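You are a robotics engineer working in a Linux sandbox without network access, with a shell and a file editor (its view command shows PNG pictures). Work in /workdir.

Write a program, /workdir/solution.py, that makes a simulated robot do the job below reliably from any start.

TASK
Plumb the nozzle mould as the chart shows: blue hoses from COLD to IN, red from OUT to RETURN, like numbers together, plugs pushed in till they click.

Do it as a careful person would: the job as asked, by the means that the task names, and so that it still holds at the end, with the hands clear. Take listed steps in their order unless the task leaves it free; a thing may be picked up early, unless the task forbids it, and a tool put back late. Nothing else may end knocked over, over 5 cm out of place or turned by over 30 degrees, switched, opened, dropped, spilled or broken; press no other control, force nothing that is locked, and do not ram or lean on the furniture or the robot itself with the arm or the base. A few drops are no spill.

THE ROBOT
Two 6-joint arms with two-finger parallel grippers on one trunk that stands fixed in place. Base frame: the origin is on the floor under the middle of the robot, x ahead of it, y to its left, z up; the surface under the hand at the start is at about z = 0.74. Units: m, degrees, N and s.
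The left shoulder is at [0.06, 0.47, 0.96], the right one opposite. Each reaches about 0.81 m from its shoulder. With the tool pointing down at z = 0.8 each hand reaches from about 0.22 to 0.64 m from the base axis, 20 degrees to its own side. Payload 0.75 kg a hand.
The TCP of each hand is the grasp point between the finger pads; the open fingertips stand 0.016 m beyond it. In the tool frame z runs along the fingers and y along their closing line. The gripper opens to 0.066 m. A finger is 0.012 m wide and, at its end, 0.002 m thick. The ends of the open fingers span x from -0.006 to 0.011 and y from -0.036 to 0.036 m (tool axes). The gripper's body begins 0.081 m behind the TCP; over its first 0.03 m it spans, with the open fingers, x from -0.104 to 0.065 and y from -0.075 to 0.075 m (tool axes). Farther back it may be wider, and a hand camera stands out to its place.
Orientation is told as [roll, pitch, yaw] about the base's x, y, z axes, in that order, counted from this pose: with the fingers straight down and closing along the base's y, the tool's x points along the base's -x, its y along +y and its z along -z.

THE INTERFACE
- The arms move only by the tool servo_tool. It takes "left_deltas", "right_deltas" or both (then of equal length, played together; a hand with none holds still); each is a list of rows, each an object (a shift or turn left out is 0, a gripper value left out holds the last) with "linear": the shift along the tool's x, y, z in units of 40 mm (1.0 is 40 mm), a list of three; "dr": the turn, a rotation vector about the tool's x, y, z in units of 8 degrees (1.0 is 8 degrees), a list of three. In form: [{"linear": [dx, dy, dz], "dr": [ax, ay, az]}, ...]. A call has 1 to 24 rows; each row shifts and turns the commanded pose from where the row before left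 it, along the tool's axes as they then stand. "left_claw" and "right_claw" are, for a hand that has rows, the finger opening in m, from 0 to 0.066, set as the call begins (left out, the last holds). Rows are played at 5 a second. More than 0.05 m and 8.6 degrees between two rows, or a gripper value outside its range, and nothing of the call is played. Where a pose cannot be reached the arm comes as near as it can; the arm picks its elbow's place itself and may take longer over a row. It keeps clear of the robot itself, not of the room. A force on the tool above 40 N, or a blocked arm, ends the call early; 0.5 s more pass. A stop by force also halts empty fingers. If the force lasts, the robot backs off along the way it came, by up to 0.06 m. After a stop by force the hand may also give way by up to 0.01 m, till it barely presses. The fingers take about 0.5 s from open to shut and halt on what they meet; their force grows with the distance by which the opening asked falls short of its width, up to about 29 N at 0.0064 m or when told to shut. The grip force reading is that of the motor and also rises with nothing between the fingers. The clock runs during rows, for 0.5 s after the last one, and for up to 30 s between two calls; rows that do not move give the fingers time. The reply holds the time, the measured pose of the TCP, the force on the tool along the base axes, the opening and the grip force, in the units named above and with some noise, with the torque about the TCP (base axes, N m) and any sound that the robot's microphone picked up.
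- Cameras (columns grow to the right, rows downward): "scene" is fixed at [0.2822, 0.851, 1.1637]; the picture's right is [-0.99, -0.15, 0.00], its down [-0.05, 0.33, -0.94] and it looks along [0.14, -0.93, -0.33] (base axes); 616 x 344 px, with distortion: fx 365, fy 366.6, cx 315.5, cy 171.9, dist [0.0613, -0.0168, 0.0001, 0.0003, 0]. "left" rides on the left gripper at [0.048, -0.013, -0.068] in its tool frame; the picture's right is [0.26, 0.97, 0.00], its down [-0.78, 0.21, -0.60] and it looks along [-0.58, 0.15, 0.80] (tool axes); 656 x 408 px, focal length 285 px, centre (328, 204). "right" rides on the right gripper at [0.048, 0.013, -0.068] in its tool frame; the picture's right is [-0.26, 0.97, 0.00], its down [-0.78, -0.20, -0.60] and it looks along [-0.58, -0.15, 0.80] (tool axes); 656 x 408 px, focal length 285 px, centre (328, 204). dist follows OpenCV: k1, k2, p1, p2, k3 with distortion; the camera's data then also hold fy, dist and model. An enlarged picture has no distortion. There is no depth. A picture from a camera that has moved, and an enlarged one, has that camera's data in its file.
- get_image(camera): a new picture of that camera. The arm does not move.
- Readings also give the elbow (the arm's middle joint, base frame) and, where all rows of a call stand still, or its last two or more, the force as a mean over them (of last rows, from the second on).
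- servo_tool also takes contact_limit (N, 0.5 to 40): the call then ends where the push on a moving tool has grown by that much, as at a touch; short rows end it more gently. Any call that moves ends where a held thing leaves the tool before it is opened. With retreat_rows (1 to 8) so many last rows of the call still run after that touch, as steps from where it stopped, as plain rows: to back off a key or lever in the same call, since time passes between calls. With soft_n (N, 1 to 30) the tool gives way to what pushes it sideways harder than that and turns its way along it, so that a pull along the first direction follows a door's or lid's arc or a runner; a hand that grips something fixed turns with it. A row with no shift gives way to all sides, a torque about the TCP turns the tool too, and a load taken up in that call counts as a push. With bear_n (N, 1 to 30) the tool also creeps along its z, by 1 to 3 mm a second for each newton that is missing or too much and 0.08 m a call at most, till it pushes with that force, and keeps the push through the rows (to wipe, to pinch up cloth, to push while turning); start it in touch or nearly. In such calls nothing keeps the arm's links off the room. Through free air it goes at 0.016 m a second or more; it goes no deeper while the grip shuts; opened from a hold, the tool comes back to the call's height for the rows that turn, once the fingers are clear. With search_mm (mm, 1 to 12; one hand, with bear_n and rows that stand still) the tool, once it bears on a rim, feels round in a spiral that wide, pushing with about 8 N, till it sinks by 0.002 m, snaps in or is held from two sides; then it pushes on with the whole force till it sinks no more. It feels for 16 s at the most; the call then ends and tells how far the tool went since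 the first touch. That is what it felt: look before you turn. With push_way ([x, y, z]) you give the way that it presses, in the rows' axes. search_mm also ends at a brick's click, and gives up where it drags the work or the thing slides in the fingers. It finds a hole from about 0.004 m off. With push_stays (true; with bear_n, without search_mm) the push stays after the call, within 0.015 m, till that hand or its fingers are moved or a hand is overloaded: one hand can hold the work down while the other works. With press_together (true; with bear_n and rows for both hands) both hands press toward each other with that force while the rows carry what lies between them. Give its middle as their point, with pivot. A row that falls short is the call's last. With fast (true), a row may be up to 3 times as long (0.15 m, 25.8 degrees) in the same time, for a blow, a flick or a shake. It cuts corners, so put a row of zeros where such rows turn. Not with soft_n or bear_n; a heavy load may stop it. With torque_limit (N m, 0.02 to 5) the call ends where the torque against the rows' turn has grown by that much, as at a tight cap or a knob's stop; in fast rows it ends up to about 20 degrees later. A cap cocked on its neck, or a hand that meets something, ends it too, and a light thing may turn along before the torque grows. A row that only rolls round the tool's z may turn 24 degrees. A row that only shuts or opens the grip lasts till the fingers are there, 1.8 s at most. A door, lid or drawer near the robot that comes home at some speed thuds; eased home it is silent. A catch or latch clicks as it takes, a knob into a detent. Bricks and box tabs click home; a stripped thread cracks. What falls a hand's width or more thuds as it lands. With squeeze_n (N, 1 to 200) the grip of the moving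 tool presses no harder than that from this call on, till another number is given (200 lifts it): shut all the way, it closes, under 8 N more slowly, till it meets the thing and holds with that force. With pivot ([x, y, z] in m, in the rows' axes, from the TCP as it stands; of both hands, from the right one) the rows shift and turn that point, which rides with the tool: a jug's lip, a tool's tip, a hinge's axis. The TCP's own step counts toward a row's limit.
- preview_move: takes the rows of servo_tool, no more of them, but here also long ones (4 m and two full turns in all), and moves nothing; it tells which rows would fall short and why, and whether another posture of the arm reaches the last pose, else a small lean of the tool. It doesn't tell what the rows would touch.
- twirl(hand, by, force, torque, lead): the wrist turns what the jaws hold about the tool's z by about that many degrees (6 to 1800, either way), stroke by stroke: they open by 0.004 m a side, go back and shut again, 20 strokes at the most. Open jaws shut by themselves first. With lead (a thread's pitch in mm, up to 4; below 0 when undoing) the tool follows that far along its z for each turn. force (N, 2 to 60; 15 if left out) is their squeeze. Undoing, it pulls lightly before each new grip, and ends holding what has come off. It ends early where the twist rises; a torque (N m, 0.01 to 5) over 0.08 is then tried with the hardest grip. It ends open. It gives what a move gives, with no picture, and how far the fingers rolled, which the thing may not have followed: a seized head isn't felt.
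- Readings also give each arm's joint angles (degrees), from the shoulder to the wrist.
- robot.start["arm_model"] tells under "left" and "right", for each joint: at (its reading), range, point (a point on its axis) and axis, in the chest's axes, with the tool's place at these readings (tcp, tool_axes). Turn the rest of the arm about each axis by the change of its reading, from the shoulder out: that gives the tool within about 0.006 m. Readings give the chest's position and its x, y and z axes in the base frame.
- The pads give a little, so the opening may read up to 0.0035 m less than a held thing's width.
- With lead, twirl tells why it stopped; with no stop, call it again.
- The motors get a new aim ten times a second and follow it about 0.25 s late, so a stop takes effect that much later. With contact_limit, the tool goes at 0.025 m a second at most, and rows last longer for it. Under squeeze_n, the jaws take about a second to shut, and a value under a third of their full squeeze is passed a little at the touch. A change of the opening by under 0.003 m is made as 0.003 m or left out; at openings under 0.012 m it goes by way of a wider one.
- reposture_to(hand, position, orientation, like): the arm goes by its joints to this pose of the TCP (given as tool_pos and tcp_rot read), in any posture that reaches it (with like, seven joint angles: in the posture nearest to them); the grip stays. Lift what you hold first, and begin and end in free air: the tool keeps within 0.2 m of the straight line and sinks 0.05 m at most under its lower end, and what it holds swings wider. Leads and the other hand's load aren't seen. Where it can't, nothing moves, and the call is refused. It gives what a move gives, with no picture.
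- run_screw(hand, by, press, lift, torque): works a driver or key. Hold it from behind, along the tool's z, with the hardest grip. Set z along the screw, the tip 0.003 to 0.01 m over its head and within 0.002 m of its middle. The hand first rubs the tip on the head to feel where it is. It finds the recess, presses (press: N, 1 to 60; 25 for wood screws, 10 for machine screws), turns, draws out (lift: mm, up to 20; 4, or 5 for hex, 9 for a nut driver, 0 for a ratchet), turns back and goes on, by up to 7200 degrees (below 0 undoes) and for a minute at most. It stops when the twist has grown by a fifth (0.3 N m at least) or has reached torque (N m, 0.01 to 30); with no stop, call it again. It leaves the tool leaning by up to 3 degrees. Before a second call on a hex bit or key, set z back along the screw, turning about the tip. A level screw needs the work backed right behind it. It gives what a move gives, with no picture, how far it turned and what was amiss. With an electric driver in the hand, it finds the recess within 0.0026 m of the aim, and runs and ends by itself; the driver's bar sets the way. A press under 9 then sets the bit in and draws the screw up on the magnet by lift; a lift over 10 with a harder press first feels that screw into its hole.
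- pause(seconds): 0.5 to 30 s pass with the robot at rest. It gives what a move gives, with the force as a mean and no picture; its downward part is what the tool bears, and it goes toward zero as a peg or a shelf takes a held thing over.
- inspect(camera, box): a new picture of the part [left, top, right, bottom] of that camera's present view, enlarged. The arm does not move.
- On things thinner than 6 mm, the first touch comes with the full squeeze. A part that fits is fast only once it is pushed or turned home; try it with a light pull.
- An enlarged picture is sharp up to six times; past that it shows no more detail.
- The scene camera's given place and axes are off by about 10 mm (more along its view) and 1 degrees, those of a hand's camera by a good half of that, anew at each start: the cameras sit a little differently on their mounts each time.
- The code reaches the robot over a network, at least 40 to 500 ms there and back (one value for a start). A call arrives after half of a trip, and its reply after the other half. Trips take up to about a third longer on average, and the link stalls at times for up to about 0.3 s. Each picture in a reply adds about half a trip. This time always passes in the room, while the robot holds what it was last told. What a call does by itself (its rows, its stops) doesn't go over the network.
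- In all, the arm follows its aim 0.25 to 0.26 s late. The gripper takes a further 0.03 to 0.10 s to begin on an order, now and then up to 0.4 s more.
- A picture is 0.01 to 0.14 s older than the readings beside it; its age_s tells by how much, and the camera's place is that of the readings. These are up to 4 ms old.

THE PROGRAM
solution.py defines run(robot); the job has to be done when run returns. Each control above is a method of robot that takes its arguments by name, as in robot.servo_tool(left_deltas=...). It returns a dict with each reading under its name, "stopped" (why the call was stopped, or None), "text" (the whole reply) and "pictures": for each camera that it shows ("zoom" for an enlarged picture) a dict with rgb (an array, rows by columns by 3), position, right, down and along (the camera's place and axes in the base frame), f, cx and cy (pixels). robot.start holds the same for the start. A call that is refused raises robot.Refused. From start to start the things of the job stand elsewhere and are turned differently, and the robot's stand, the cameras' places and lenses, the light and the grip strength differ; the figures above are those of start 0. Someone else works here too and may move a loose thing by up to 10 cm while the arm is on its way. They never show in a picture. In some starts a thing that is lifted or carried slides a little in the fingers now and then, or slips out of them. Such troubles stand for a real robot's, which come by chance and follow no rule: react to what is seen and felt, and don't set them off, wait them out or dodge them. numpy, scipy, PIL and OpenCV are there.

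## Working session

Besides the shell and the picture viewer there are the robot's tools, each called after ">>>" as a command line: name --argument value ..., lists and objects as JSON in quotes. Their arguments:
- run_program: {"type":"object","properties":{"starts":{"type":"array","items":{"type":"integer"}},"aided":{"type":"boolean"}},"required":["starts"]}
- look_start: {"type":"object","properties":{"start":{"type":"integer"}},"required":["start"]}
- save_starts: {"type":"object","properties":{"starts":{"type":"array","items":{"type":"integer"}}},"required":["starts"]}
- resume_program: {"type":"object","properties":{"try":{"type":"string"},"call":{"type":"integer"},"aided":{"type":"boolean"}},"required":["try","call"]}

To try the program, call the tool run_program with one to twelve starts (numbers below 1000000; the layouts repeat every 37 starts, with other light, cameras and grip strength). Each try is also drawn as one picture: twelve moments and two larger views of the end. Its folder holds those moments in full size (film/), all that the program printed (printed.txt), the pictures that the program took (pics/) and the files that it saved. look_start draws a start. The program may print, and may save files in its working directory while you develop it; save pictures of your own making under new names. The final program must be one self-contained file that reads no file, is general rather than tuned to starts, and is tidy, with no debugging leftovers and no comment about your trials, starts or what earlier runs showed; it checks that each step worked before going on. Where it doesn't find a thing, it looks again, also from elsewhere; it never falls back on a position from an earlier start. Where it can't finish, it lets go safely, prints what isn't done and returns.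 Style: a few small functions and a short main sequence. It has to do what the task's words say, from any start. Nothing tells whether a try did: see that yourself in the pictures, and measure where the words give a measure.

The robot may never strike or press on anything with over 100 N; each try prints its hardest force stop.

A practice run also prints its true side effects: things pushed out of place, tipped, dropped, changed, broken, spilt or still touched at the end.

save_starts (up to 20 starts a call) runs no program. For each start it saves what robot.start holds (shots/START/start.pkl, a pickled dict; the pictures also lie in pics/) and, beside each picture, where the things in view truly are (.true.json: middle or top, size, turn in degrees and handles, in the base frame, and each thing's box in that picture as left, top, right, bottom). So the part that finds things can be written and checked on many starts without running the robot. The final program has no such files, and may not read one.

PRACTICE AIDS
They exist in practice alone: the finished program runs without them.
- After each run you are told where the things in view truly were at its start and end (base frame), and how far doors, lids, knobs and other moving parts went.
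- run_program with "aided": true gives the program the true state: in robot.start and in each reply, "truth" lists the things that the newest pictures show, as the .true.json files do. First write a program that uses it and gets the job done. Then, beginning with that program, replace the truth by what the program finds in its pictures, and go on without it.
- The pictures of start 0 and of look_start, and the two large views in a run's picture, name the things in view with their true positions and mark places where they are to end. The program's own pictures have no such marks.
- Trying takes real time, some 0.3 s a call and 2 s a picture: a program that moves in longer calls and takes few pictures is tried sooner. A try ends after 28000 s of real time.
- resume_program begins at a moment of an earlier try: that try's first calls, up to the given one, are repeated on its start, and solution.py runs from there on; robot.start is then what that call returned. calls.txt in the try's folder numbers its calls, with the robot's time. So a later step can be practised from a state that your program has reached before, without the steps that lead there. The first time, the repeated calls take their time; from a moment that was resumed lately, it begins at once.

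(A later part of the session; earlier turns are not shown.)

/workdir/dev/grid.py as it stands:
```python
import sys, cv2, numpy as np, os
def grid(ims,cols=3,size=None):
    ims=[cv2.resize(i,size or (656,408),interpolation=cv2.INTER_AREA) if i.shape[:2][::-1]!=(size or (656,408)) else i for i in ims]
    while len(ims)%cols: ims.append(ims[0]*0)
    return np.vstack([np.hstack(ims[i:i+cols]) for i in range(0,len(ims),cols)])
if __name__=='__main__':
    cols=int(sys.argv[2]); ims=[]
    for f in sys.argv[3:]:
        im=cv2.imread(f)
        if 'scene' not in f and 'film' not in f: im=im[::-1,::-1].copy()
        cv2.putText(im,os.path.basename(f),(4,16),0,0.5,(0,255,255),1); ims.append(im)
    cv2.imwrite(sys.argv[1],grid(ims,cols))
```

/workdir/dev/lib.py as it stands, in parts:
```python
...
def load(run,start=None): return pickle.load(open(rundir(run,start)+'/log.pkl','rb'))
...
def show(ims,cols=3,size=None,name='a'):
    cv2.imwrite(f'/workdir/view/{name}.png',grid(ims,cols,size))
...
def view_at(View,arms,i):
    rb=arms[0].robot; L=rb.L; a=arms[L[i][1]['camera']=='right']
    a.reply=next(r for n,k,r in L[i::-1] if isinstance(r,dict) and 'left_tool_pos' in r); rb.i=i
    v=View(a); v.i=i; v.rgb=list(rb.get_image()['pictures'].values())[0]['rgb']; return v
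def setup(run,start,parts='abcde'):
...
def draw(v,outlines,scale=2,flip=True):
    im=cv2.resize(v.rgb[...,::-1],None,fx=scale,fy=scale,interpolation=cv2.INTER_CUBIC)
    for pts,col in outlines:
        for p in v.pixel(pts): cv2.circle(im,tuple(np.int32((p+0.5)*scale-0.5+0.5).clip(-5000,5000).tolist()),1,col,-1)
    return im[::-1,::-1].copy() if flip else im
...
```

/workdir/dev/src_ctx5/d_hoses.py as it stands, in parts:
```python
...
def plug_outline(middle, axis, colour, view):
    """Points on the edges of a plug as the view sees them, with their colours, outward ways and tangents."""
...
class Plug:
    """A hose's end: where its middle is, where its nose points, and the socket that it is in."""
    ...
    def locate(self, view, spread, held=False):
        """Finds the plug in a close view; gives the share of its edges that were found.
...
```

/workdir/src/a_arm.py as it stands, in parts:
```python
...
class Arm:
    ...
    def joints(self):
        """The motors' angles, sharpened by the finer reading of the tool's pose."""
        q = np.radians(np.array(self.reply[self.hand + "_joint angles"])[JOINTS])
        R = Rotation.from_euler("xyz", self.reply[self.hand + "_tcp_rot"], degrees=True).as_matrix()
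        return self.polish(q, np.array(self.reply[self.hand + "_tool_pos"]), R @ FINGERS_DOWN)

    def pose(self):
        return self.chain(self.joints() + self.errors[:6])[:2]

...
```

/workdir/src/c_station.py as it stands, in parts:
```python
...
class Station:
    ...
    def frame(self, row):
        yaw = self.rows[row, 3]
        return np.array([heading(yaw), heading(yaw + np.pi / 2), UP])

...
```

```bash
cd /workdir/dev; cat > t23.py <<'E'
"entry attempts"
from lib import *
import os
def entries(runs):
    out=[]
    for run in runs:
        for d in sorted(glob.glob(f'/workdir/runs/{run:03d}_start*')):
            if not os.path.exists(d+'/log.pkl'): continue
            s=int(d.split('start')[-1]); L=pickle.load(open(d+'/log.pkl','rb')); e=None
            for i,(n,k,r) in enumerate(L):
                if n!='note': continue
                k=k.strip()
                if k=='MOVE': mv=r; cnt=0
                elif k=='grip': g=r[2]; held=np.array(g,float)*[1,0,1]
                elif k=='look':
                    lk=r; li=i
                    if r[0]>0.5: held=held+r[1]
                elif k=='socket': so=r; sl=lk; sli=li
                elif k=='enter':
                    cnt+=1; e=dict(run=run,s=s,i=i,li=sli,sock=mv[2],hand=mv[3],pitch=mv[4],tr=mv[5],pr=mv[6],n=cnt,share=sl[0],sshare=so[0],held=held.copy(),enter=r[0],push=[],snap=None); out.append(e)
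                elif k=='push' and e is not None:
                    e['push'].append((r[0],r[2]))
                    if 'snap' in r[5] and e['snap'] is None: e['snap']=r[0]
    return out
if __name__=='__main__':
    E=entries([int(a) for a in sys.argv[1:]]); pickle.dump(E,open('/tmp/E.pkl','wb'))
    F=[e for e in E if e['n']==1]; print(len(E),len(F))
    def tab(name,key):
        print(name,' '.join(f"{v}:{sum(e['snap'] is None for e in F if key(e)==v)}/{sum(1 for e in F if key(e)==v)}" for v in sorted({key(e) for e in F})))
    tab('row',lambda e:e['sock']); tab('hand',lambda e:e['hand']); tab('pitch',lambda e:e['pitch']); tab('put',lambda e:(e['hand'][0],e['pr'])); tab('take',lambda e:e['tr'])
    tab('share',lambda e:round(e['share'],1)); tab('z',lambda e:int(e['held'][2]//2*2)); tab('y',lambda e:int(round(e['held'][1])))
    for n in (2,3,4): G=[e for e in E if e['n']==n]; print(n,sum(e['snap'] is None for e in G),len(G))
    np.set_printoptions(precision=1)
    for e in E:
        if e['snap'] is None: print(e['run'],e['s'],e['li'],e['sock'],e['hand'][0],e['pitch'],e['pr'],'n',e['n'],e['share'],e['sshare'],e['held'],e['enter'],e['push'][1][1],len(e['push']))
E
python3 t23.py 28 29 32 33 34
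```

```text
509 452
row (0, 0):6/37 (0, 1):1/36 (0, 2):2/38 (1, 0):3/38 (1, 1):6/36 (1, 2):3/38 (2, 0):4/39 (2, 1):7/40 (2, 2):5/38 (3, 0):5/36 (3, 1):3/37 (3, 2):5/39
hand left:14/174 right:36/278
pitch 15:0/1 20:29/213 25:16/163 30:1/13 35:4/62
put ('l', -24):0/10 ('l', -12):2/23 ('l', 0):12/135 ('l', 12):0/6 ('r', -24):0/5 ('r', -12):2/23 ('r', 0):30/231 ('r', 12):1/14 ('r', 24):3/5
take -14:1/27 -7:4/35 0:40/324 7:4/41 14:1/25
share 0.6:3/12 0.7:5/22 0.8:18/220 0.9:24/193 1.0:0/5
z 10:2/6 12:12/106 14:27/193 16:5/76 18:4/41 20:0/20 22:0/9 24:0/1
y -2:0/7 -1:8/93 0:33/235 1:5/102 2:3/14 3:1/1
2 10 49
3 3 6
4 1 2
28 10 184 (2, 2) r 20 0 n 1 0.9 1.0 [-7.  -0.3 12.3] [ 0.5  0.2 -0.8] [ 1.1  0.1 -0.4] 2
28 10 277 (2, 1) r 20 0 n 1 0.89 1.0 [-10.3  -0.5  14.1] [ 0.3  0.8 -1.4] [ 0.4  0.6 -1.7] 2
28 10 350 (1, 0) r 35 0 n 1 0.76 1.0 [-7.8 -0.6 19.8] [ 1.   0.5 -0.1] [ 1.8  0.1 -0.3] 2
28 10 526 (2, 0) r 20 0 n 1 0.9 1.0 [-9.2 -0.1 15.1] [ 1.3  0.5 -0.2] [1.7 0.4 0. ] 2
28 10 539 (2, 0) r 20 0 n 2 0.91 1.0 [-9.4 -0.1 14.8] [ 1.4  0.5 -0.6] [ 1.8  0.5 -0.5] 2
28 10 901 (3, 0) r 20 0 n 1 0.9 1.0 [-8.4 -0.4 14.6] [ 1.  -0.1 -0.6] [ 1.3 -0.2 -0.6] 2
28 4 751 (3, 0) r 20 -12 n 1 0.86 1.0 [-8.6  0.3 14.2] [ 1.1  0.4 -0.8] [ 1.6  0.4 -0.6] 2
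28 7 457 (2, 1) r 20 0 n 1 0.85 1.0 [-11.6   0.3  14.4] [ 0.6  0.3 -1.2] [ 1.7  0.4 -0.6] 2
28 9 654 (0, 2) l 20 0 n 1 0.66 0.33 [-6.7  0.4 15.3] [-0.4 -0.5  0.3] [0.5 0.2 0.4] 2
28 9 669 (0, 2) l 20 0 n 2 0.68 0.33 [-7.7  0.4 14.3] [ 0.1 -0.  -0.6] [ 0.2 -0.  -0.7] 2
28 9 719 (0, 2) l 25 0 n 1 0.72 0.33 [-7.1  0.7 15.7] [-0.3 -0.5 -0.2] [ 0.2  0.  -0.5] 2
28 9 732 (0, 2) l 25 0 n 2 0.72 0.33 [-7.5  0.5 15.3] [ 0.1 -0.4 -1. ] [ 0.4 -0.3 -1.1] 2
29 14 982 (0, 0) l 25 0 n 1 0.81 1.0 [-7.   1.5 14.4] [ 0.5 -0.5 -1.2] [ 0.9 -0.3 -0.7] 2
29 15 109 (1, 1) l 25 0 n 1 0.84 1.0 [-8.9  0.3 17.8] [ 0.9  0.4 -0.9] [ 1.3  0.1 -0.9] 2
29 17 937 (0, 0) l 25 0 n 1 0.8 1.0 [-8.3 -0.8 14.1] [ 0.9  0.5 -0.8] [ 1.8  0.4 -0.3] 2
29 17 1090 (3, 1) r 20 0 n 1 0.87 0.72 [-6.6 -0.8 15.1] [ 0.1 -0.4 -0.3] [ 0.6 -0.7 -0. ] 2
29 9 1281 (0, 0) l 25 0 n 1 0.74 0.61 [-7.7  0.3 13.9] [ 0.4 -0.5 -0.8] [ 1.5  0.1 -0.7] 2
32 14 526 (0, 1) l 25 0 n 1 0.79 1.0 [-6.4  2.6 14.8] [ 0.7 -0.5 -0.1] [1.5 0.2 0.1] 2
32 14 670 (0, 0) l 25 0 n 1 0.79 1.0 [-6.8  2.  14.6] [ 0.5  0.1 -0.8] [ 0.9 -0.  -0.4] 2
32 17 265 (1, 1) r 25 0 n 1 0.88 0.78 [-5.8 -0.1 14.4] [-0.2 -0.3 -1.4] [-0.2 -0.  -2.8] 2
32 17 279 (1, 1) r 25 0 n 2 0.88 0.78 [-6.5 -0.4 13.8] [ 0.9  0.1 -0.4] [ 1.2  0.4 -0.4] 2
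32 17 765 (3, 0) r 20 0 n 1 0.86 0.78 [-6.  -0.5 13.3] [ 1.1 -0.2 -0.4] [ 1.6 -0.2 -0.1] 2
32 17 849 (3, 1) r 20 0 n 1 0.86 0.78 [-6.  -0.5 13.1] [ 0.2 -0.7 -0.8] [ 0.5 -0.7 -0.8] 2
32 17 923 (3, 2) r 20 0 n 1 0.84 0.72 [-5.5 -0.1 13.1] [ 0.5 -0.1 -0.3] [ 0.7 -0.3 -0.5] 2
32 17 937 (3, 2) r 20 0 n 2 0.84 0.78 [-5.7 -0.1 12.8] [ 0.4 -0.  -0.7] [ 0.7 -0.1 -0.9] 2
32 17 951 (3, 2) r 20 0 n 3 0.87 0.67 [-5.6 -0.2 12.7] [ 0.   0.5 -0.3] [ 0.8  0.3 -0.1] 2
32 18 842 (3, 2) r 35 24 n 1 0.68 0.83 [-10.4  -0.   18.9] [ 2.3  0.1 -0.8] [ 2.7 -0.1 -1.4] 19
32 18 894 (3, 2) r 35 24 n 2 0.53 1.0 [-5.5  2.3 12.1] [-1.   0.1 -1.2] [-0.8  0.2 -2.1] 2
32 18 910 (3, 2) r 35 24 n 3 0.53 0.89 [-5.4  2.3 11.5] [-2.  -0.2 -2.1] [-1.9  0.  -2.3] 2
32 18 926 (3, 2) r 35 24 n 4 0.55 0.72 [-6.3  2.5  7. ] [-1.4 -0.4 -2.4] [-1.2 -0.2 -2.7] 2
32 18 975 (3, 2) r 35 24 n 1 0.63 0.83 [-9.5 -0.2 19.1] [ 1.5  0.2 -0.9] [ 1.7  0.3 -1.4] 2
32 19 254 (1, 2) r 25 0 n 1 0.62 0.28 [-5.6 -1.4 14.9] [-0.2  1.2 -1.1] [-0.1  1.  -1.2] 2
32 19 758 (3, 1) r 20 -12 n 1 0.59 0.39 [-9.6 -1.2 15.1] [ 0.3  0.2 -0.6] [ 1.6 -0.  -0.1] 2
32 20 178 (2, 1) r 20 0 n 1 0.85 1.0 [-11.   -0.1  14.3] [ 0.2  0.7 -1.5] [ 1.2  0.7 -0.6] 2
32 20 433 (1, 2) r 20 12 n 1 0.85 1.0 [-7.6 -0.4 13.3] [ 1.   0.3 -0.9] [ 1.2  0.4 -0.9] 2
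32 20 783 (3, 0) r 20 0 n 1 0.86 1.0 [-8.8 -0.3 13.9] [ 1.3 -0.6 -1. ] [ 1.8 -0.3 -0.3] 2
32 21 103 (1, 1) r 25 0 n 1 0.82 1.0 [-6.1  1.  14.9] [ 0.7  1.  -0.4] [ 1.7  0.7 -0.3] 2
32 9 550 (1, 1) r 25 0 n 1 0.82 1.0 [-6.3  0.  14.3] [ 1.   0.5 -0.8] [ 1.7  0.1 -0. ] 2
33 22 254 (1, 2) r 25 0 n 1 0.84 1.0 [-7.1 -0.3 14.6] [ 0.7 -0.1 -1. ] [ 1.6  0.2 -0.2] 2
33 22 392 (2, 1) r 20 0 n 1 0.9 1.0 [-8.9  0.  15.5] [ 1.  -1.2  0.6] [ 1.8 -0.5  0.8] 2
33 22 846 (3, 2) r 35 24 n 1 0.68 0.83 [-11.2  -0.2  18.9] [ 2.   0.6 -0.5] [ 2.4  0.9 -1.4] 19
33 22 903 (3, 2) r 35 24 n 2 0.62 0.94 [-15.9  -0.1  12.7] [ 1.7 -0.8 -0.5] [11.  -0.6  3.5] 13
33 22 949 (3, 2) r 35 24 n 3 0.54 1.0 [-9.8 -0.5 15.4] [ 2.3 -0.5 -0.3] [ 7.  -2.   0.1] 6
33 24 103 (2, 2) r 20 0 n 1 0.88 1.0 [-9.   1.  16.4] [ 0.8  0.2 -0.8] [ 1.6  0.4 -0.4] 2
33 24 399 (1, 1) l 30 0 n 1 0.86 0.83 [-9.9 -0.4 17. ] [-0.4 -0.8  0.2] [ 1.7 -0.7  0.2] 2
33 25 405 (2, 0) r 20 0 n 1 0.9 1.0 [-7.2  0.3 15.5] [ 1.   0.4 -0.5] [ 1.4  0.1 -0.8] 2
33 25 658 (0, 0) l 20 0 n 1 0.81 1.0 [-6.4  1.5 12. ] [ 0.9  0.6 -0.8] [ 1.4  0.6 -0.5] 2
33 29 178 (2, 1) r 20 0 n 1 0.9 1.0 [-8.3 -0.4 14.5] [-0.2  0.8 -0.4] [ 0.8 -0.   0.4] 2
33 29 192 (2, 1) r 20 0 n 2 0.91 1.0 [-8.9 -0.5 14.3] [ 0.5  0.5 -0.3] [ 0.9  0.2 -0.3] 2
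33 29 723 (0, 0) l 20 0 n 1 0.87 1.0 [-8.3  0.5 14.2] [ 0.5  0.7 -1. ] [ 1.8  0.4 -0.2] 2
34 0 178 (2, 1) r 20 0 n 1 0.89 1.0 [-7.9  0.1 14.3] [ 0.6 -0.1 -0.8] [ 1.7  0.1 -0.3] 2
34 0 851 (3, 2) r 20 0 n 1 0.9 1.0 [-9.6 -0.2 14.5] [ 0.9 -0.4  0.4] [ 1.7 -0.3  0.2] 2
34 30 101 (2, 2) r 20 0 n 1 0.9 1.0 [-8.4 -0.  16.5] [ 1.1 -0.3 -0.8] [ 1.7  0.2 -0.5] 2
34 31 106 (1, 0) l 25 -12 n 1 0.82 1.0 [-10.3  -0.2  12.1] [ 0.5 -0.5 -0.8] [ 1.3 -0.2 -0.1] 2
34 31 803 (3, 0) r 20 0 n 1 0.91 1.0 [-6.8 -0.9 13.2] [ 1.1  0.1 -0.4] [ 1.5 -0.  -0.2] 2
34 32 188 (2, 2) r 20 0 n 1 0.89 1.0 [-8.1  0.2 11.7] [ 1.   0.3 -0.2] [1.5 0.3 0.1] 2
34 33 379 (2, 2) r 25 0 n 1 0.85 1.0 [-9.1 -0.  14.8] [ 1.   0.5 -0.7] [ 1.7  0.3 -0.4] 2
34 35 306 (2, 1) r 20 0 n 1 0.8 1.0 [-4.9 -0.4 17.5] [-0.   0.5 -0.5] [ 0.3  0.7 -0.5] 2
34 36 310 (2, 0) r 20 0 n 1 0.87 1.0 [-8.3  1.4 13.5] [ 0.8 -0.2 -0.7] [ 1.2  0.5 -0.9] 2
34 36 326 (2, 0) r 20 0 n 2 0.94 1.0 [-8.6  1.2 12. ] [ 0.9 -0.1  0.1] [1.5 0.4 0.1] 2
34 36 469 (1, 1) l 25 -12 n 1 0.82 0.72 [-7.6 -0.  14. ] [ 0.2 -0.5 -0.7] [ 1.5 -0.  -0.4] 2
34 36 560 (1, 0) l 25 0 n 1 0.9 0.83 [-8.7 -0.  14.6] [ 0.5  0.  -0.9] [ 1.5  0.2 -0.9] 2
34 36 653 (2, 0) r 20 0 n 1 0.9 1.0 [-9.4  1.2 13.8] [ 1.2  0.8 -0.2] [ 1.6  0.9 -0.4] 2
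34 36 667 (2, 0) r 20 0 n 2 0.9 1.0 [-9.1  1.2 12.3] [ 0.7 -0.  -0.3] [ 1.   0.4 -0.4] 2
```

```bash
cd /workdir/dev; python3 - <<'E'
from lib import *
E=pickle.load(open('/tmp/E.pkl','rb'))
S=[e for e in E if e['snap']]
np.set_printoptions(precision=1)
print('enter',np.percentile([e['enter'][0] for e in S],[0,1,5,25,50,75,100]))
for k,f in enumerate((5,9,12,14,16,18,20)):
    d=[e['push'][k][1][0] for e in S if len(e['push'])>k]; print(f,len(d),np.percentile(d,[0,1,5,25,50,75,100]))
print('slow ones')
for e in sorted(S,key=lambda e:e['push'][3][1][0])[:22]:
    print(e['run'],e['s'],e['li'],e['sock'],e['hand'][0],e['pitch'],e['pr'],e['n'],e['enter'],np.array([p[1][0] for p in e['push']]))
import collections; print(sorted(collections.Counter(e['snap'] for e in S).items()))
E
```

```text
enter [-1.2  0.1  0.5  1.1  1.5  1.7  2.9]
5 445 [-0.7  0.5  1.2  2.1  2.7  3.2  4.5]
9 445 [1.8 2.  2.5 3.5 4.  4.4 7.1]
12 445 [1.9 2.7 3.6 4.6 5.9 7.1 9.3]
14 445 [ 2.2  3.9  5.4  7.5  8.1  8.6 10.3]
16 445 [ 3.3  5.9  7.5  8.6  9.   9.5 11.4]
18 445 [ 4.2  7.6  8.3  9.2  9.7 10.1 15. ]
20 441 [ 7.6  8.1  8.9  9.7 10.2 10.8 15.9]
slow ones
33 28 808 (3, 2) r 20 0 1 [ 1.1 -0.1  0.4] [ 1.4  2.   2.1  2.2  3.3  4.2  7.7  9.6 12.3 14.2]
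29 17 105 (1, 1) r 35 0 1 [0.5 0.2 0. ] [ 1.6  2.1  2.5  3.2  5.7  7.5  8.   8.3  8.5 11.7]
32 17 965 (3, 2) r 20 0 4 [ 0.3  1.1 -0.3] [ 0.7  2.7  3.2  3.6  6.1  7.1  7.8  8.3  8.8  9.2 12.3]
29 17 1110 (3, 1) r 20 0 2 [ 1.4 -1.  -0.1] [ 2.5  3.1  3.4  3.7  4.4  7.1  7.9  8.3  8.7 10.3 14.8]
34 31 672 (0, 0) l 20 0 1 [ 1.6 -0.1  0.7] [ 1.7  2.6  3.3  3.7  5.   7.8  8.8  9.6 10.3 14.6]
28 4 696 (3, 1) r 20 0 1 [ 1.1  0.2 -0.3] [ 2.6  3.   3.6  4.1  7.7  9.  10.6 14.6]
33 23 626 (0, 0) l 20 0 1 [1.2 1.  0.1] [ 2.5  2.7  3.6  4.1  7.3  9.1 10.1 14. ]
32 20 274 (1, 0) l 25 0 1 [0.9 1.  0.2] [ 1.8  3.1  3.5  4.4  7.4  8.4  9.3 10.  14.1]
29 17 309 (1, 0) l 35 -24 1 [ 0.9 -0.2 -1. ] [ 1.9  3.2  3.5  4.4  7.3  8.2  8.7  9.2 10.2 14.5]
34 32 744 (3, 0) r 20 0 1 [ 0.8 -1.  -0.2] [ 1.8  3.   4.1  4.5  7.3  8.7  9.2  9.8 12.6]
29 16 250 (1, 2) l 20 0 1 [ 0.8 -0.4 -0.8] [ 1.   1.8  1.9  4.6  8.2  9.2  9.8 13.7]
33 23 384 (1, 0) l 25 -12 1 [ 1.6 -0.  -0. ] [ 2.   3.6  4.3  4.6  8.   8.9  9.6 10.3 14.1]
28 4 386 (2, 1) r 20 0 1 [ 1.6 -0.6  0.4] [ 2.4  3.5  4.1  4.6  8.   8.5  9.5  9.7  9.9 14. ]
32 9 125 (2, 2) r 25 0 1 [ 0.9 -0.6 -0.2] [ 2.2  3.1  3.6  4.6  6.8  8.1  9.2  9.7 10.1 13.1]
33 28 555 (0, 1) l 20 0 1 [ 1.2 -0.4 -0.3] [ 2.4  3.2  3.6  4.7  7.7  9.3 10.3 10.9 14. ]
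32 17 103 (2, 2) r 20 0 1 [ 1.2  0.2 -0.1] [ 1.7  3.   3.9  4.7  8.   9.5 10.1 13.8]
32 20 859 (3, 1) r 20 0 1 [ 1.5 -0.1 -0.7] [ 2.3  2.7  3.2  4.9  7.4  9.   9.4 10.1 10.5 14.3]
33 22 719 (3, 0) r 25 -24 1 [ 0.3  0.5 -0.1] [ 1.9  2.4  3.5  4.9  7.1  8.3  9.4  9.8 10.2 11.4 14.8]
28 9 1045 (3, 2) r 20 0 1 [ 1.4  0.6 -0.1] [ 2.3  3.   4.   5.   5.7  9.  10.3 10.8 10.9 15.1]
34 34 777 (3, 1) r 20 0 1 [ 1.3  0.4 -0.3] [ 2.4  3.2  4.   5.   7.5  8.7  9.7  9.9 10.6 14. ]
33 24 744 (3, 0) r 20 0 1 [ 1.5 -0.2 -0.3] [ 2.6  3.6  4.5  5.   8.4  8.9  9.6 10.6 11.  15. ]
34 30 907 (3, 2) r 20 0 1 [1.6 0.4 0.1] [ 2.3  4.1  4.5  5.4  7.7  8.7  9.6 10.  11.5 14.9]
[(18, 5), (20, 61), (21, 159), (22, 122), (23, 74), (24, 22), (26, 2)]
```

```bash
cd /workdir/dev; python3 - <<'E'
from lib import *
E=pickle.load(open('/tmp/E.pkl','rb'))
np.set_printoptions(precision=2)
for hand in 'left','right':
    G=[e for e in E if e['hand']==hand and e['pr']!=24]
    S=[e for e in G if e['snap']]; F=[e for e in G if not e['snap']]
    print(hand,'enter ok',np.mean([e['enter'] for e in S],0),np.std([e['enter'] for e in S],0),'fail',np.mean([e['enter'] for e in F],0),np.std([e['enter'] for e in F],0))
    for k in range(5): print('   push',k,np.mean([e['push'][k][1] for e in S],0),np.std([e['push'][k][1] for e in S],0))
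    for c,name in (1,'aside'),(2,'up'):
        for lo in np.arange(-1.6,1.3,0.4):
            B=[e for e in G if lo<=e['enter'][c]<lo+0.4]
            if B: print('   ',name,round(lo,1),len(B),'fail',round(np.mean([not e['snap'] for e in B]),2),'d9',round(np.mean([e['push'][1][1][0] for e in B]),1))
print('after a miss:')
for a,b in zip(E,E[1:]):
    if not a['snap'] and b['snap'] and b['n']>1: print(b['run'],b['s'],b['sock'],b['hand'][0],'miss',a['enter'],a['push'][1][1],'hit',b['enter'],b['push'][1][1],b['push'][3][1])
E
```

```text
left enter ok [ 1.39 -0.09 -0.19] [0.52 0.44 0.43] fail [ 0.35 -0.15 -0.63] [0.42 0.47 0.42]
   push 0 [2.56 0.09 0.12] [0.75 0.37 0.42]
   push 1 [3.92 0.2  0.22] [0.77 0.41 0.38]
   push 2 [5.92 0.32 0.18] [1.43 0.5  0.33]
   push 3 [7.87 0.39 0.31] [1.07 0.61 0.43]
   push 4 [8.91 0.39 0.22] [0.77 0.64 0.43]
    aside -1.6 2 fail 0.0 d9 2.9
    aside -1.2 5 fail 0.0 d9 4.1
    aside -0.8 44 fail 0.2 d9 3.3
    aside -0.4 64 fail 0.02 d9 3.8
    aside -0.0 48 fail 0.04 d9 4.0
    aside 0.4 20 fail 0.2 d9 3.5
    aside 0.8 5 fail 0.0 d9 3.6
    aside 1.2 1 fail 0.0 d9 3.6
    up -1.6 1 fail 0.0 d9 4.4
    up -1.2 21 fail 0.38 d9 2.6
    up -0.8 39 fail 0.1 d9 3.5
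    up -0.4 64 fail 0.03 d9 3.9
    up -0.0 48 fail 0.04 d9 3.9
    up 0.4 15 fail 0.0 d9 4.2
    up 0.8 1 fail 0.0 d9 3.6
right enter ok [ 1.46  0.09 -0.12] [0.52 0.49 0.43] fail [ 0.69  0.17 -0.58] [0.44 0.48 0.44]
   push 0 [ 2.59 -0.05  0.16] [0.81 0.36 0.38]
   push 1 [ 3.97 -0.15  0.26] [0.86 0.35 0.31]
   push 2 [ 5.87 -0.2   0.15] [1.48 0.4  0.3 ]
   push 3 [ 7.9  -0.23  0.34] [1.18 0.45 0.46]
   push 4 [ 8.97 -0.21  0.27] [0.94 0.49 0.48]
    aside -1.6 3 fail 0.33 d9 3.4
    aside -1.2 11 fail 0.0 d9 3.9
    aside -0.8 31 fail 0.1 d9 3.7
    aside -0.4 74 fail 0.16 d9 3.4
    aside -0.0 103 fail 0.08 d9 3.9
    aside 0.4 67 fail 0.19 d9 3.4
    aside 0.8 15 fail 0.2 d9 3.2
    aside 1.2 5 fail 0.0 d9 4.3
    up -1.6 3 fail 1.0 d9 0.5
    up -1.2 29 fail 0.28 d9 3.2
    up -0.8 58 fail 0.24 d9 3.4
    up -0.4 101 fail 0.12 d9 3.6
    up -0.0 90 fail 0.02 d9 4.0
    up 0.4 26 fail 0.04 d9 3.9
    up 0.8 2 fail 0.0 d9 4.2
after a miss:
28 10 (2, 2) r miss [ 0.51  0.2  -0.76] [ 1.1   0.09 -0.43] hit [ 1.39 -0.84  0.18] [ 3.95 -0.29  0.56] [ 7.73 -0.09  0.04]
28 10 (1, 0) r miss [ 0.98  0.53 -0.06] [ 1.77  0.09 -0.26] hit [ 0.96  0.44 -1.08] [ 3.95 -0.25 -0.29] [8.95 0.21 0.15]
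28 10 (2, 0) r miss [ 1.39  0.55 -0.57] [ 1.75  0.46 -0.53] hit [ 1.07 -0.18 -0.09] [4.05 0.02 0.42] [ 7.88 -0.12  0.43]
28 10 (3, 0) r miss [ 1.04 -0.12 -0.57] [ 1.3  -0.22 -0.55] hit [1.92 0.06 0.35] [ 4.13 -0.06  0.24] [ 8.11 -0.1   0.29]
28 4 (3, 0) r miss [ 1.05  0.4  -0.77] [ 1.58  0.39 -0.61] hit [ 1.83  0.25 -0.45] [3.44 0.06 0.35] [7.85 0.05 0.85]
28 7 (2, 1) r miss [ 0.62  0.32 -1.16] [ 1.65  0.38 -0.65] hit [ 1.11  0.01 -0.04] [3.06 0.02 0.38] [ 7.3  -0.21  0.71]
28 9 (0, 2) l miss [ 0.14 -0.41 -0.98] [ 0.37 -0.27 -1.12] hit [ 0.83 -0.63 -0.39] [ 3.54  0.36 -0.19] [6.77 0.53 0.09]
29 14 (0, 0) l miss [ 0.5  -0.46 -1.16] [ 0.9  -0.33 -0.74] hit [ 0.91 -0.6  -0.33] [3.46 0.28 0.31] [7.49 0.2  0.13]
29 15 (1, 1) l miss [ 0.95  0.43 -0.87] [ 1.32  0.08 -0.93] hit [ 1.34 -0.54 -0.65] [ 3.86 -0.03  0.31] [ 8.51 -0.1  -0.11]
29 17 (0, 0) l miss [ 0.88  0.46 -0.84] [ 1.78  0.44 -0.31] hit [ 1.75 -0.11  0.7 ] [ 2.94 -0.12  0.51] [6.99 0.1  0.81]
29 17 (3, 1) r miss [ 0.14 -0.37 -0.33] [ 0.65 -0.72 -0.03] hit [ 1.39 -0.97 -0.15] [ 3.14 -0.12  0.82] [ 3.71 -0.28  0.35]
29 9 (0, 0) l miss [ 0.44 -0.54 -0.82] [ 1.45  0.14 -0.67] hit [ 1.85 -0.26 -0.19] [4.75 0.7  0.16] [ 8.44  0.92 -0.21]
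32 14 (0, 1) l miss [ 0.65 -0.55 -0.13] [1.53 0.19 0.11] hit [ 1.24 -0.14 -0.35] [3.08 0.14 0.39] [ 6.99  0.2  -0.15]
32 14 (0, 0) l miss [ 0.5   0.11 -0.83] [ 0.91 -0.03 -0.43] hit [ 1.63  0.01 -0.31] [ 3.7  -0.13  0.31] [ 6.76 -0.28 -0.03]
32 17 (1, 1) r miss [ 0.92  0.12 -0.45] [ 1.24  0.42 -0.39] hit [1.52 0.33 0.26] [4.65 0.14 0.17] [8.01 0.46 0.23]
32 17 (3, 0) r miss [ 1.06 -0.23 -0.35] [ 1.61 -0.24 -0.11] hit [ 1.45 -0.04  0.67] [3.55 0.09 0.71] [5.75 0.32 0.41]
32 17 (3, 1) r miss [ 0.18 -0.68 -0.84] [ 0.46 -0.73 -0.8 ] hit [ 1.74 -0.    0.07] [4.67 0.08 0.35] [8.36 0.22 0.  ]
32 17 (3, 2) r miss [ 0.03  0.53 -0.35] [ 0.77  0.26 -0.1 ] hit [ 0.31  1.09 -0.29] [2.72 0.7  0.88] [3.62 0.61 0.06]
32 18 (3, 2) r miss [ 1.46  0.21 -0.93] [ 1.65  0.27 -1.42] hit [ 2.36 -0.86  0.72] [ 5.15 -0.06  0.12] [ 9.   -0.72  0.53]
32 19 (1, 2) r miss [-0.25  1.15 -1.06] [-0.12  1.03 -1.18] hit [ 1.83 -0.64 -0.39] [ 4.32 -0.68  0.08] [ 8.01 -0.67 -0.24]
32 19 (3, 1) r miss [ 0.28  0.22 -0.64] [ 1.6  -0.   -0.07] hit [ 1.95 -0.28 -0.52] [ 4.73 -0.84  0.21] [ 8.47 -0.95  0.97]
32 20 (2, 1) r miss [ 0.24  0.65 -1.5 ] [ 1.23  0.67 -0.64] hit [ 1.25 -0.26 -0.43] [7.01 0.18 0.47] [ 9.19  0.27 -0.49]
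32 20 (1, 2) r miss [ 0.99  0.34 -0.89] [ 1.24  0.41 -0.86] hit [ 1.6  -0.05  0.26] [2.01 0.33 0.07] [ 6.62 -0.24  0.58]
32 20 (3, 0) r miss [ 1.29 -0.58 -1.04] [ 1.79 -0.31 -0.28] hit [ 2.22 -0.41  0.71] [ 4.95 -0.18  0.47] [ 8.69 -0.1   0.17]
32 21 (1, 1) r miss [ 0.71  0.99 -0.38] [ 1.71  0.69 -0.33] hit [ 1.05  0.21 -0.08] [3.99 0.36 0.08] [8.45 0.58 0.07]
32 9 (1, 1) r miss [ 1.05  0.47 -0.78] [ 1.66  0.11 -0.02] hit [0.78 0.72 0.  ] [ 2.78 -0.3   0.38] [ 8.    0.05 -0.02]
33 22 (1, 2) r miss [ 0.66 -0.14 -1.02] [ 1.59  0.16 -0.22] hit [ 1.73 -0.2   0.52] [ 4.28 -0.16  0.52] [ 8.4  -0.04  0.03]
33 22 (2, 1) r miss [ 1.04 -1.24  0.6 ] [ 1.76 -0.46  0.76] hit [ 1.32  0.14 -0.29] [ 2.37 -0.19  0.13] [ 7.2  -0.35  1.31]
33 24 (2, 2) r miss [ 0.81  0.22 -0.81] [ 1.55  0.45 -0.4 ] hit [ 1.53  0.17 -0.73] [ 3.54 -0.08 -0.12] [ 8.84 -0.41  0.4 ]
33 24 (1, 1) l miss [-0.39 -0.79  0.22] [ 1.72 -0.73  0.18] hit [-0.64 -0.75  0.08] [ 2.19 -0.51  0.18] [ 6.32 -0.47  0.  ]
33 25 (2, 0) r miss [ 1.    0.42 -0.51] [ 1.35  0.11 -0.76] hit [0.9  0.07 0.34] [ 3.06 -0.6   0.4 ] [ 6.21 -0.67 -0.01]
33 25 (0, 0) l miss [ 0.89  0.62 -0.79] [ 1.43  0.6  -0.49] hit [ 0.48 -0.46  0.04] [3.56 0.29 0.44] [7.23 0.23 0.37]
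33 29 (0, 0) l miss [ 0.53  0.72 -1.03] [ 1.76  0.38 -0.18] hit [ 1.76 -0.19  0.34] [4.14 0.16 0.44] [7.97 0.23 0.06]
34 0 (2, 1) r miss [ 0.56 -0.14 -0.84] [ 1.65  0.13 -0.35] hit [ 1.35  0.92 -0.47] [ 4.87 -0.1   0.21] [ 8.69 -0.32 -0.02]
34 0 (3, 2) r miss [ 0.92 -0.43  0.35] [ 1.73 -0.34  0.21] hit [ 1.59  0.33 -1.09] [4.19 0.1  0.34] [8.28 0.11 0.03]
34 30 (2, 2) r miss [ 1.13 -0.33 -0.78] [ 1.74  0.15 -0.5 ] hit [ 1.14 -0.6  -0.27] [3.48 0.36 0.27] [7.64 0.09 1.27]
34 31 (1, 0) l miss [ 0.51 -0.54 -0.77] [ 1.3  -0.19 -0.13] hit [ 1.64 -0.2   0.1 ] [3.42 0.17 0.49] [8.79 0.5  0.74]
34 31 (3, 0) r miss [ 1.06  0.15 -0.36] [ 1.54 -0.03 -0.2 ] hit [ 1.48 -0.27  0.05] [ 3.69 -0.06  0.52] [8.28 0.01 0.02]
34 32 (2, 2) r miss [ 1.02  0.28 -0.21] [1.47 0.34 0.13] hit [2.54 0.21 0.1 ] [ 6.14 -0.16  0.07] [ 7.47 -0.42 -0.09]
34 33 (2, 2) r miss [ 1.03  0.54 -0.67] [ 1.71  0.27 -0.43] hit [ 0.09 -0.17  0.33] [ 2.34 -0.45  0.69] [ 7.35 -0.61  0.81]
34 35 (2, 1) r miss [-0.    0.5  -0.51] [ 0.34  0.71 -0.55] hit [ 1.2   0.49 -0.06] [3.79 0.26 0.33] [7.91 0.35 0.07]
34 36 (1, 1) l miss [ 0.21 -0.46 -0.7 ] [ 1.48 -0.04 -0.45] hit [ 0.93 -0.39  0.04] [3.6  0.19 0.13] [8.17 0.69 0.26]
34 36 (1, 0) l miss [ 0.46  0.04 -0.91] [ 1.49  0.15 -0.86] hit [ 0.87 -0.35 -0.05] [ 3.16 -0.8  -1.34] [ 7.7  -0.14  0.98]
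```

```bash
cd /workdir/dev; python3 - <<'E'
from lib import *
ims=[]
for run,s,li in (32,18,842),(33,22,846),(32,17,937),(33,29,192):
    ns,L,arms,st=setup(run,s,'abcdef'); globals().update(ns)
    j=li-1
    v=view_at(View,arms,j); a=v.arm; p,R=a.pose()
    # held estimate
    held=None
    for n,k,r in L[:li+1]:
        if n=='note' and k=='MOVE': mv=r
    sock=mv[2]
    E=pickle.load(open('/tmp/E.pkl','rb')); e=[e for e in E if (e['run'],e['s'],e['li'])==(run,s,li)][0]
    ax=st.frame(sock[0])[0]
    plug=Plug('red' if sock[0]>1 else 'blue',p+R@e['held']/1e3,ax)
    sh=plug.locate(v,(0.003,0.0007,0.0025,0.015,0.12),held=True); print(sh,R.T@(plug.middle-p)*1e3,np.degrees(plug.axis-ax),np.degrees(a.joints()).round())
    o=plug_outline(plug.middle,plug.axis,plug.colour,v)
    ims.append(draw(v,[(o[1],(0,255,0))],1))
show(ims,2)
E
```

```text
Traceback (most recent call last):
  File "<stdin>", line 12, in <module>
IndexError: list index out of range
```

View /workdir/view/a.png

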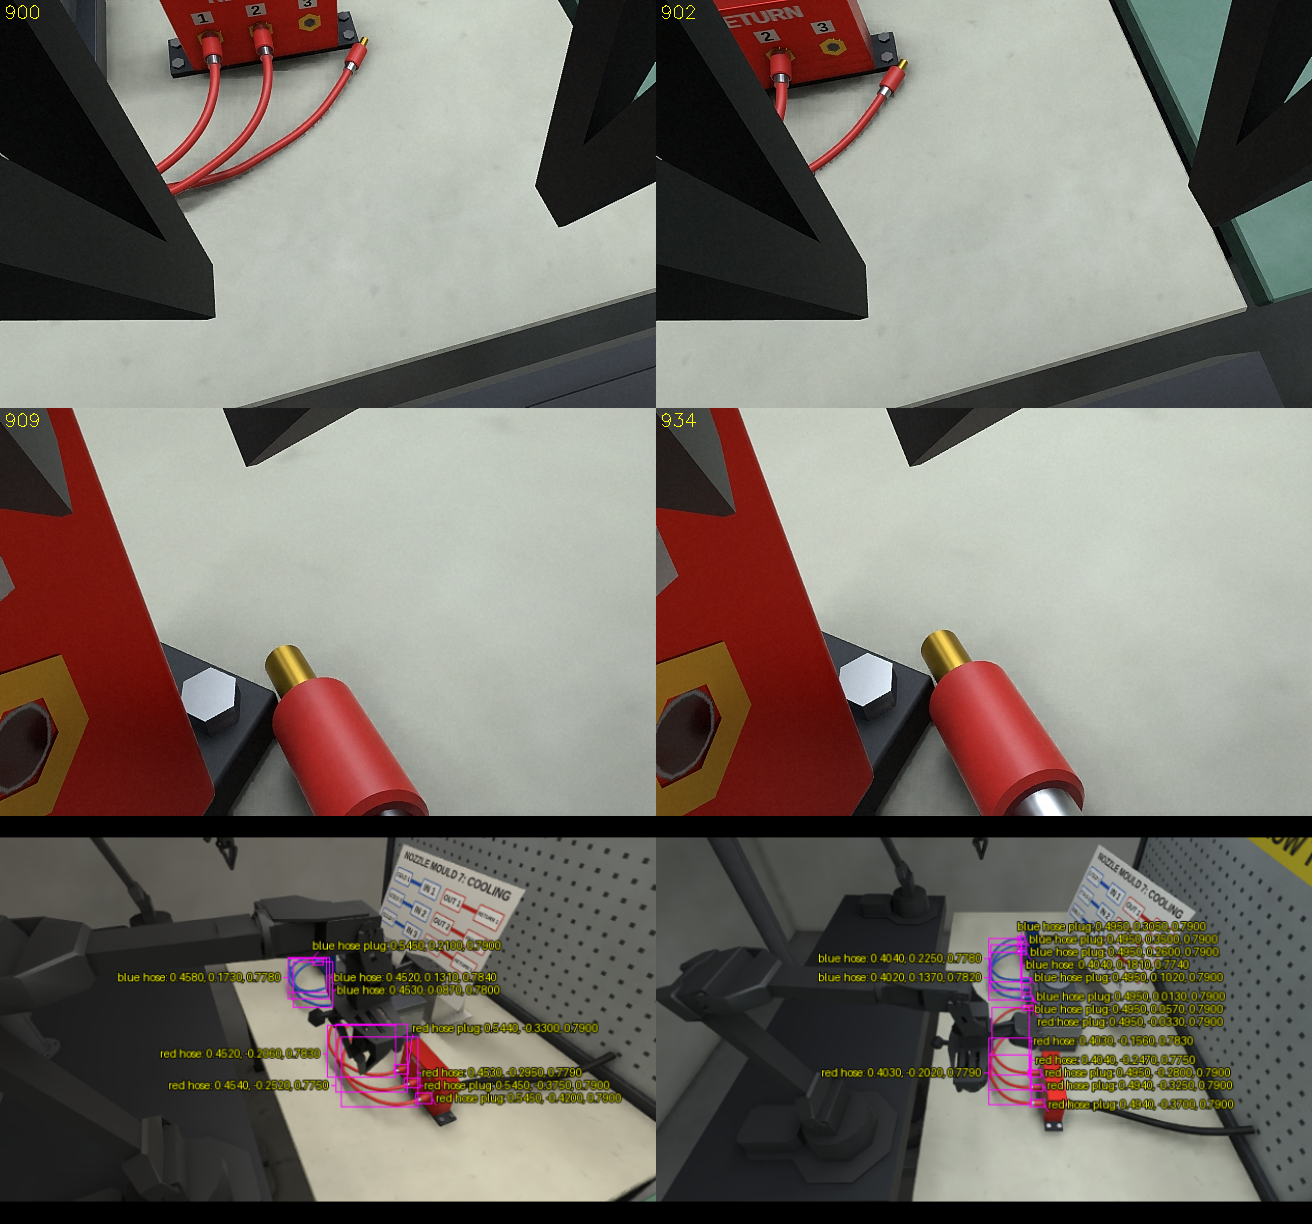

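```bash
cd /workdir/dev; python3 - <<'E'
from lib import *
ims=[]
E=pickle.load(open('/tmp/E.pkl','rb'))
for rn,s,li in (32,18,842),(33,22,846),(32,17,937),(33,29,192):
    ns,L,arms,st=setup(rn,s,'abcdef'); globals().update(ns)
    v=view_at(View,arms,li-1); a=v.arm; p,R=a.pose()
    e=[e for e in E if (e['run'],e['s'],e['li'])==(rn,s,li)][0]; sock=e['sock']
    ax=st.frame(sock[0])[0]
    plug=Plug('red' if sock[0]>1 else 'blue',p+R@e['held']/1e3,ax)
    sh=plug.locate(v,(0.003,0.0007,0.0025,0.015,0.12),held=True); print(sh,R.T@(plug.middle-p)*1e3,np.degrees(plug.axis-ax),np.degrees(a.joints()).round())
    o=plug_outline(plug.middle,plug.axis,plug.colour,v)
    ims.append(draw(v,[(o[1],(0,255,0))],1))
show(ims,2)
E
```

```text
0.5443037974683544 [-10.4371   0.3539  17.5102] [-0.1925 -1.2693  4.3978] [ -16.   19.  139.  111.   29. -110.]
0.6582278481012658 [-11.452   -0.2363  19.093 ] [-0.3697 -2.0947  6.2253] [ -23.   21.  135.   95.   32. -102.]
0.8333333333333334 [-5.69   -0.075  12.7769] [-0.0086 -0.194   0.9441] [ -6.  24. 116.   5.  20. -11.]
0.8987341772151899 [-8.8739 -0.4807 14.274 ] [-0.1539  0.9578  4.1795] [ 45.  42.  80. -21.  42.  55.]
```

View /workdir/view/a.png

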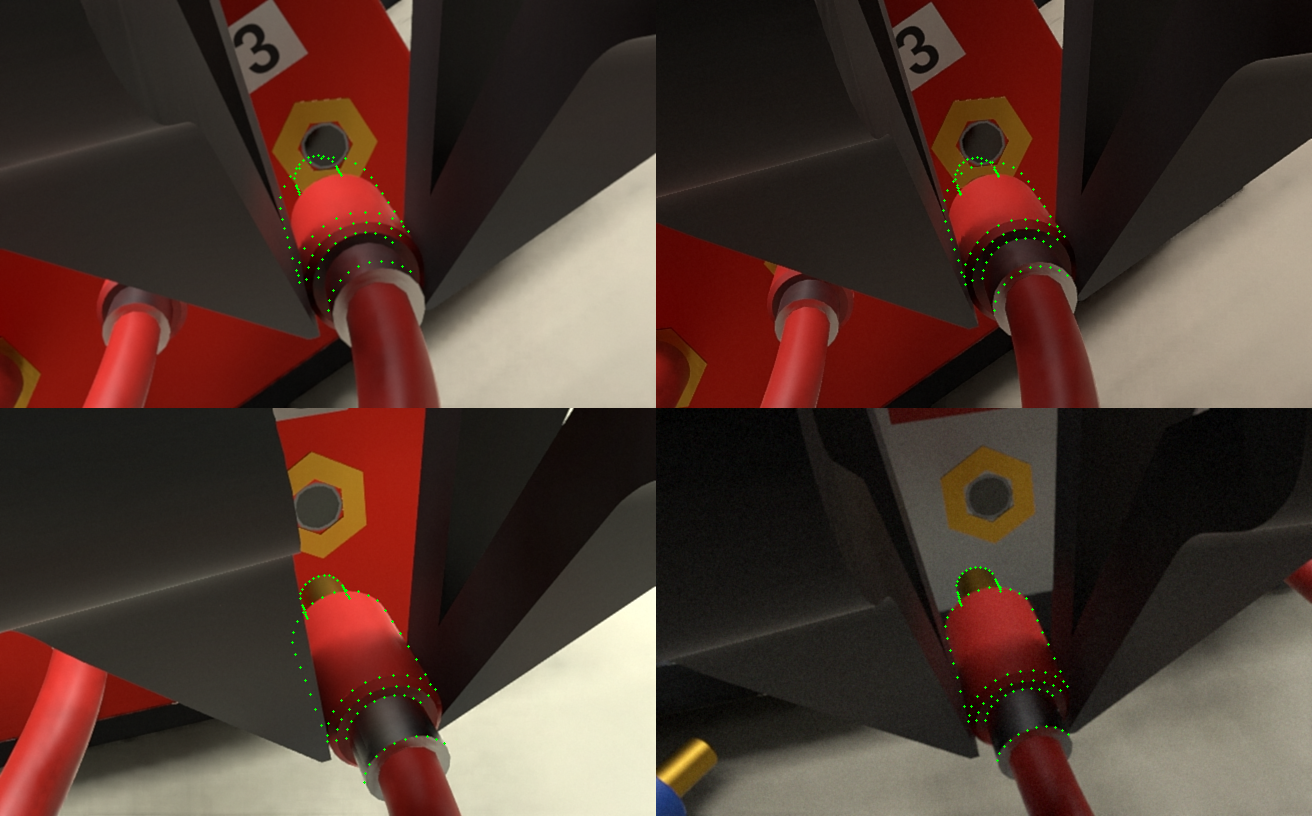

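```bash
cd /workdir/dev; cat > t24.py <<'E'
"what becomes of each grip"
from lib import *
import os
np.set_printoptions(precision=1)
M=[]
for run in map(int,sys.argv[1:]):
    for d in sorted(glob.glob(f'/workdir/runs/{run:03d}_start*')):
        if not os.path.exists(d+'/log.pkl'): continue
        s=int(d.split('start')[-1]); L=pickle.load(open(d+'/log.pkl','rb')); m=None
        for i,(n,k,r) in enumerate(L):
            if n!='note':
                if m and m['state']=='grip' and isinstance(r,dict):
                    w=r.get(m['hand']+'_grip_width')
                    if r.get('stopped'): m['why']=(r['stopped'][:110],np.array(r[m['hand']+'_tool_pos'])*1e3,w)
                    if w is not None and w<0.008: m['state']='lost'
                continue
            k=k.strip()
            if k=='MOVE': m=dict(run=run,s=s,i=i,hand=r[3],pitch=r[4],tr=r[5],state='move',at=r[1]*1e3,sock=r[2],why='',tilt=0)
            elif k=='grip' and m: m.update(state='grip',w=r[0],f=r[1],held=r[2]); M.append(m)
            elif k=='look' and m and m['state']=='grip' and r[0]>0.5: m.update(state='seen',tilt=r[2][2],dz=r[1][2])
            elif k in('DONE','TUG'): m=None
def tab(name,key):
    print(name,' '.join(f"{v}:{sum(m['state']!='seen' for m in M if key(m)==v)}+{sum(abs(m['tilt'])>9 for m in M if key(m)==v)}/{sum(1 for m in M if key(m)==v)}" for v in sorted({key(m) for m in M})))
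tab('roll',lambda m:abs(m['tr'])); tab('pitch',lambda m:m['pitch']); tab('z',lambda m:int(m['held'][2]//2*2)); tab('row',lambda m:m['sock'][0])
for m in M:
    if m['state']!='seen' or abs(m['tilt'])>9: print(m['run'],m['s'],m['i'],m['sock'],m['pitch'],m['tr'],round(m['w'],1),m['held'],m['state'],round(m['tilt']),m['why'])
E
python3 t24.py 28 29 32 33 34
```

```text
roll 0:0+6/330 7:1+2/81 14:4+2/72
pitch 15:0+0/1 20:4+6/229 25:0+4/177 30:1+0/14 35:0+0/62
z 10:0+0/1 12:0+4/58 14:0+3/170 16:3+2/146 18:0+1/65 20:0+0/27 22:1+0/15 24:1+0/1
row 0:1+2/114 1:0+4/117 2:1+2/136 3:3+2/116
28 2 89 (1, 0) 25 0 14.6 [-9.7  0.3 15.3] seen -17 
28 2 537 (0, 2) 25 14 14.6 [-7.3 -2.3 15.7] seen -19 
28 9 943 (3, 0) 20 -14 12.2 [-2.3  3.7 24.5] grip 0 
29 12 744 (3, 1) 20 0 14.5 [-9.9  1.  13.1] seen -33 
29 14 160 (2, 1) 20 -7 14.6 [-8.5 -0.3 17.5] seen -16 
29 5 602 (0, 0) 20 0 14.6 [-9.4 -0.8 13.7] seen -23 
29 9 209 (2, 1) 20 0 14.5 [-9.  -1.3 13.9] seen -26 
32 21 857 (3, 0) 20 -7 18.2 [-7.3 -0.2 16.3] grip 0 
32 9 802 (3, 0) 20 -14 14.8 [-7.6  3.  16.8] seen -10 
33 23 727 (3, 0) 20 14 14.8 [-9.3  1.  17.5] lost 0 ('stopped in row 7 (right hand): the held thing left the tool; the commanded pose is now the measured one', array([ 387. , -369.4,  829. ]), 0.0)
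33 24 587 (0, 1) 20 -14 14.6 [-7.9 -0.7 16.9] lost 0 ('stopped in row 7 (left hand): the held thing left the tool; the commanded pose is now the measured one', array([374.6, 299.4, 829.6]), 0.0)
34 30 257 (2, 0) 30 14 14.4 [-9.6 -0.3 22.2] lost 0 ('stopped in row 10 (right hand): the held thing left the tool; the commanded pose is now the measured one', array([ 343.9, -258.9,  834.5]), 0.0)
34 30 366 (1, 2) 25 7 14.4 [-7.4  1.8 18.5] seen -21 
34 35 89 (1, 1) 20 0 14.6 [-8.5  0.2 13.8] seen -28 
34 36 245 (1, 0) 25 0 14.5 [-9.5  1.5 15.8] seen -27 
```

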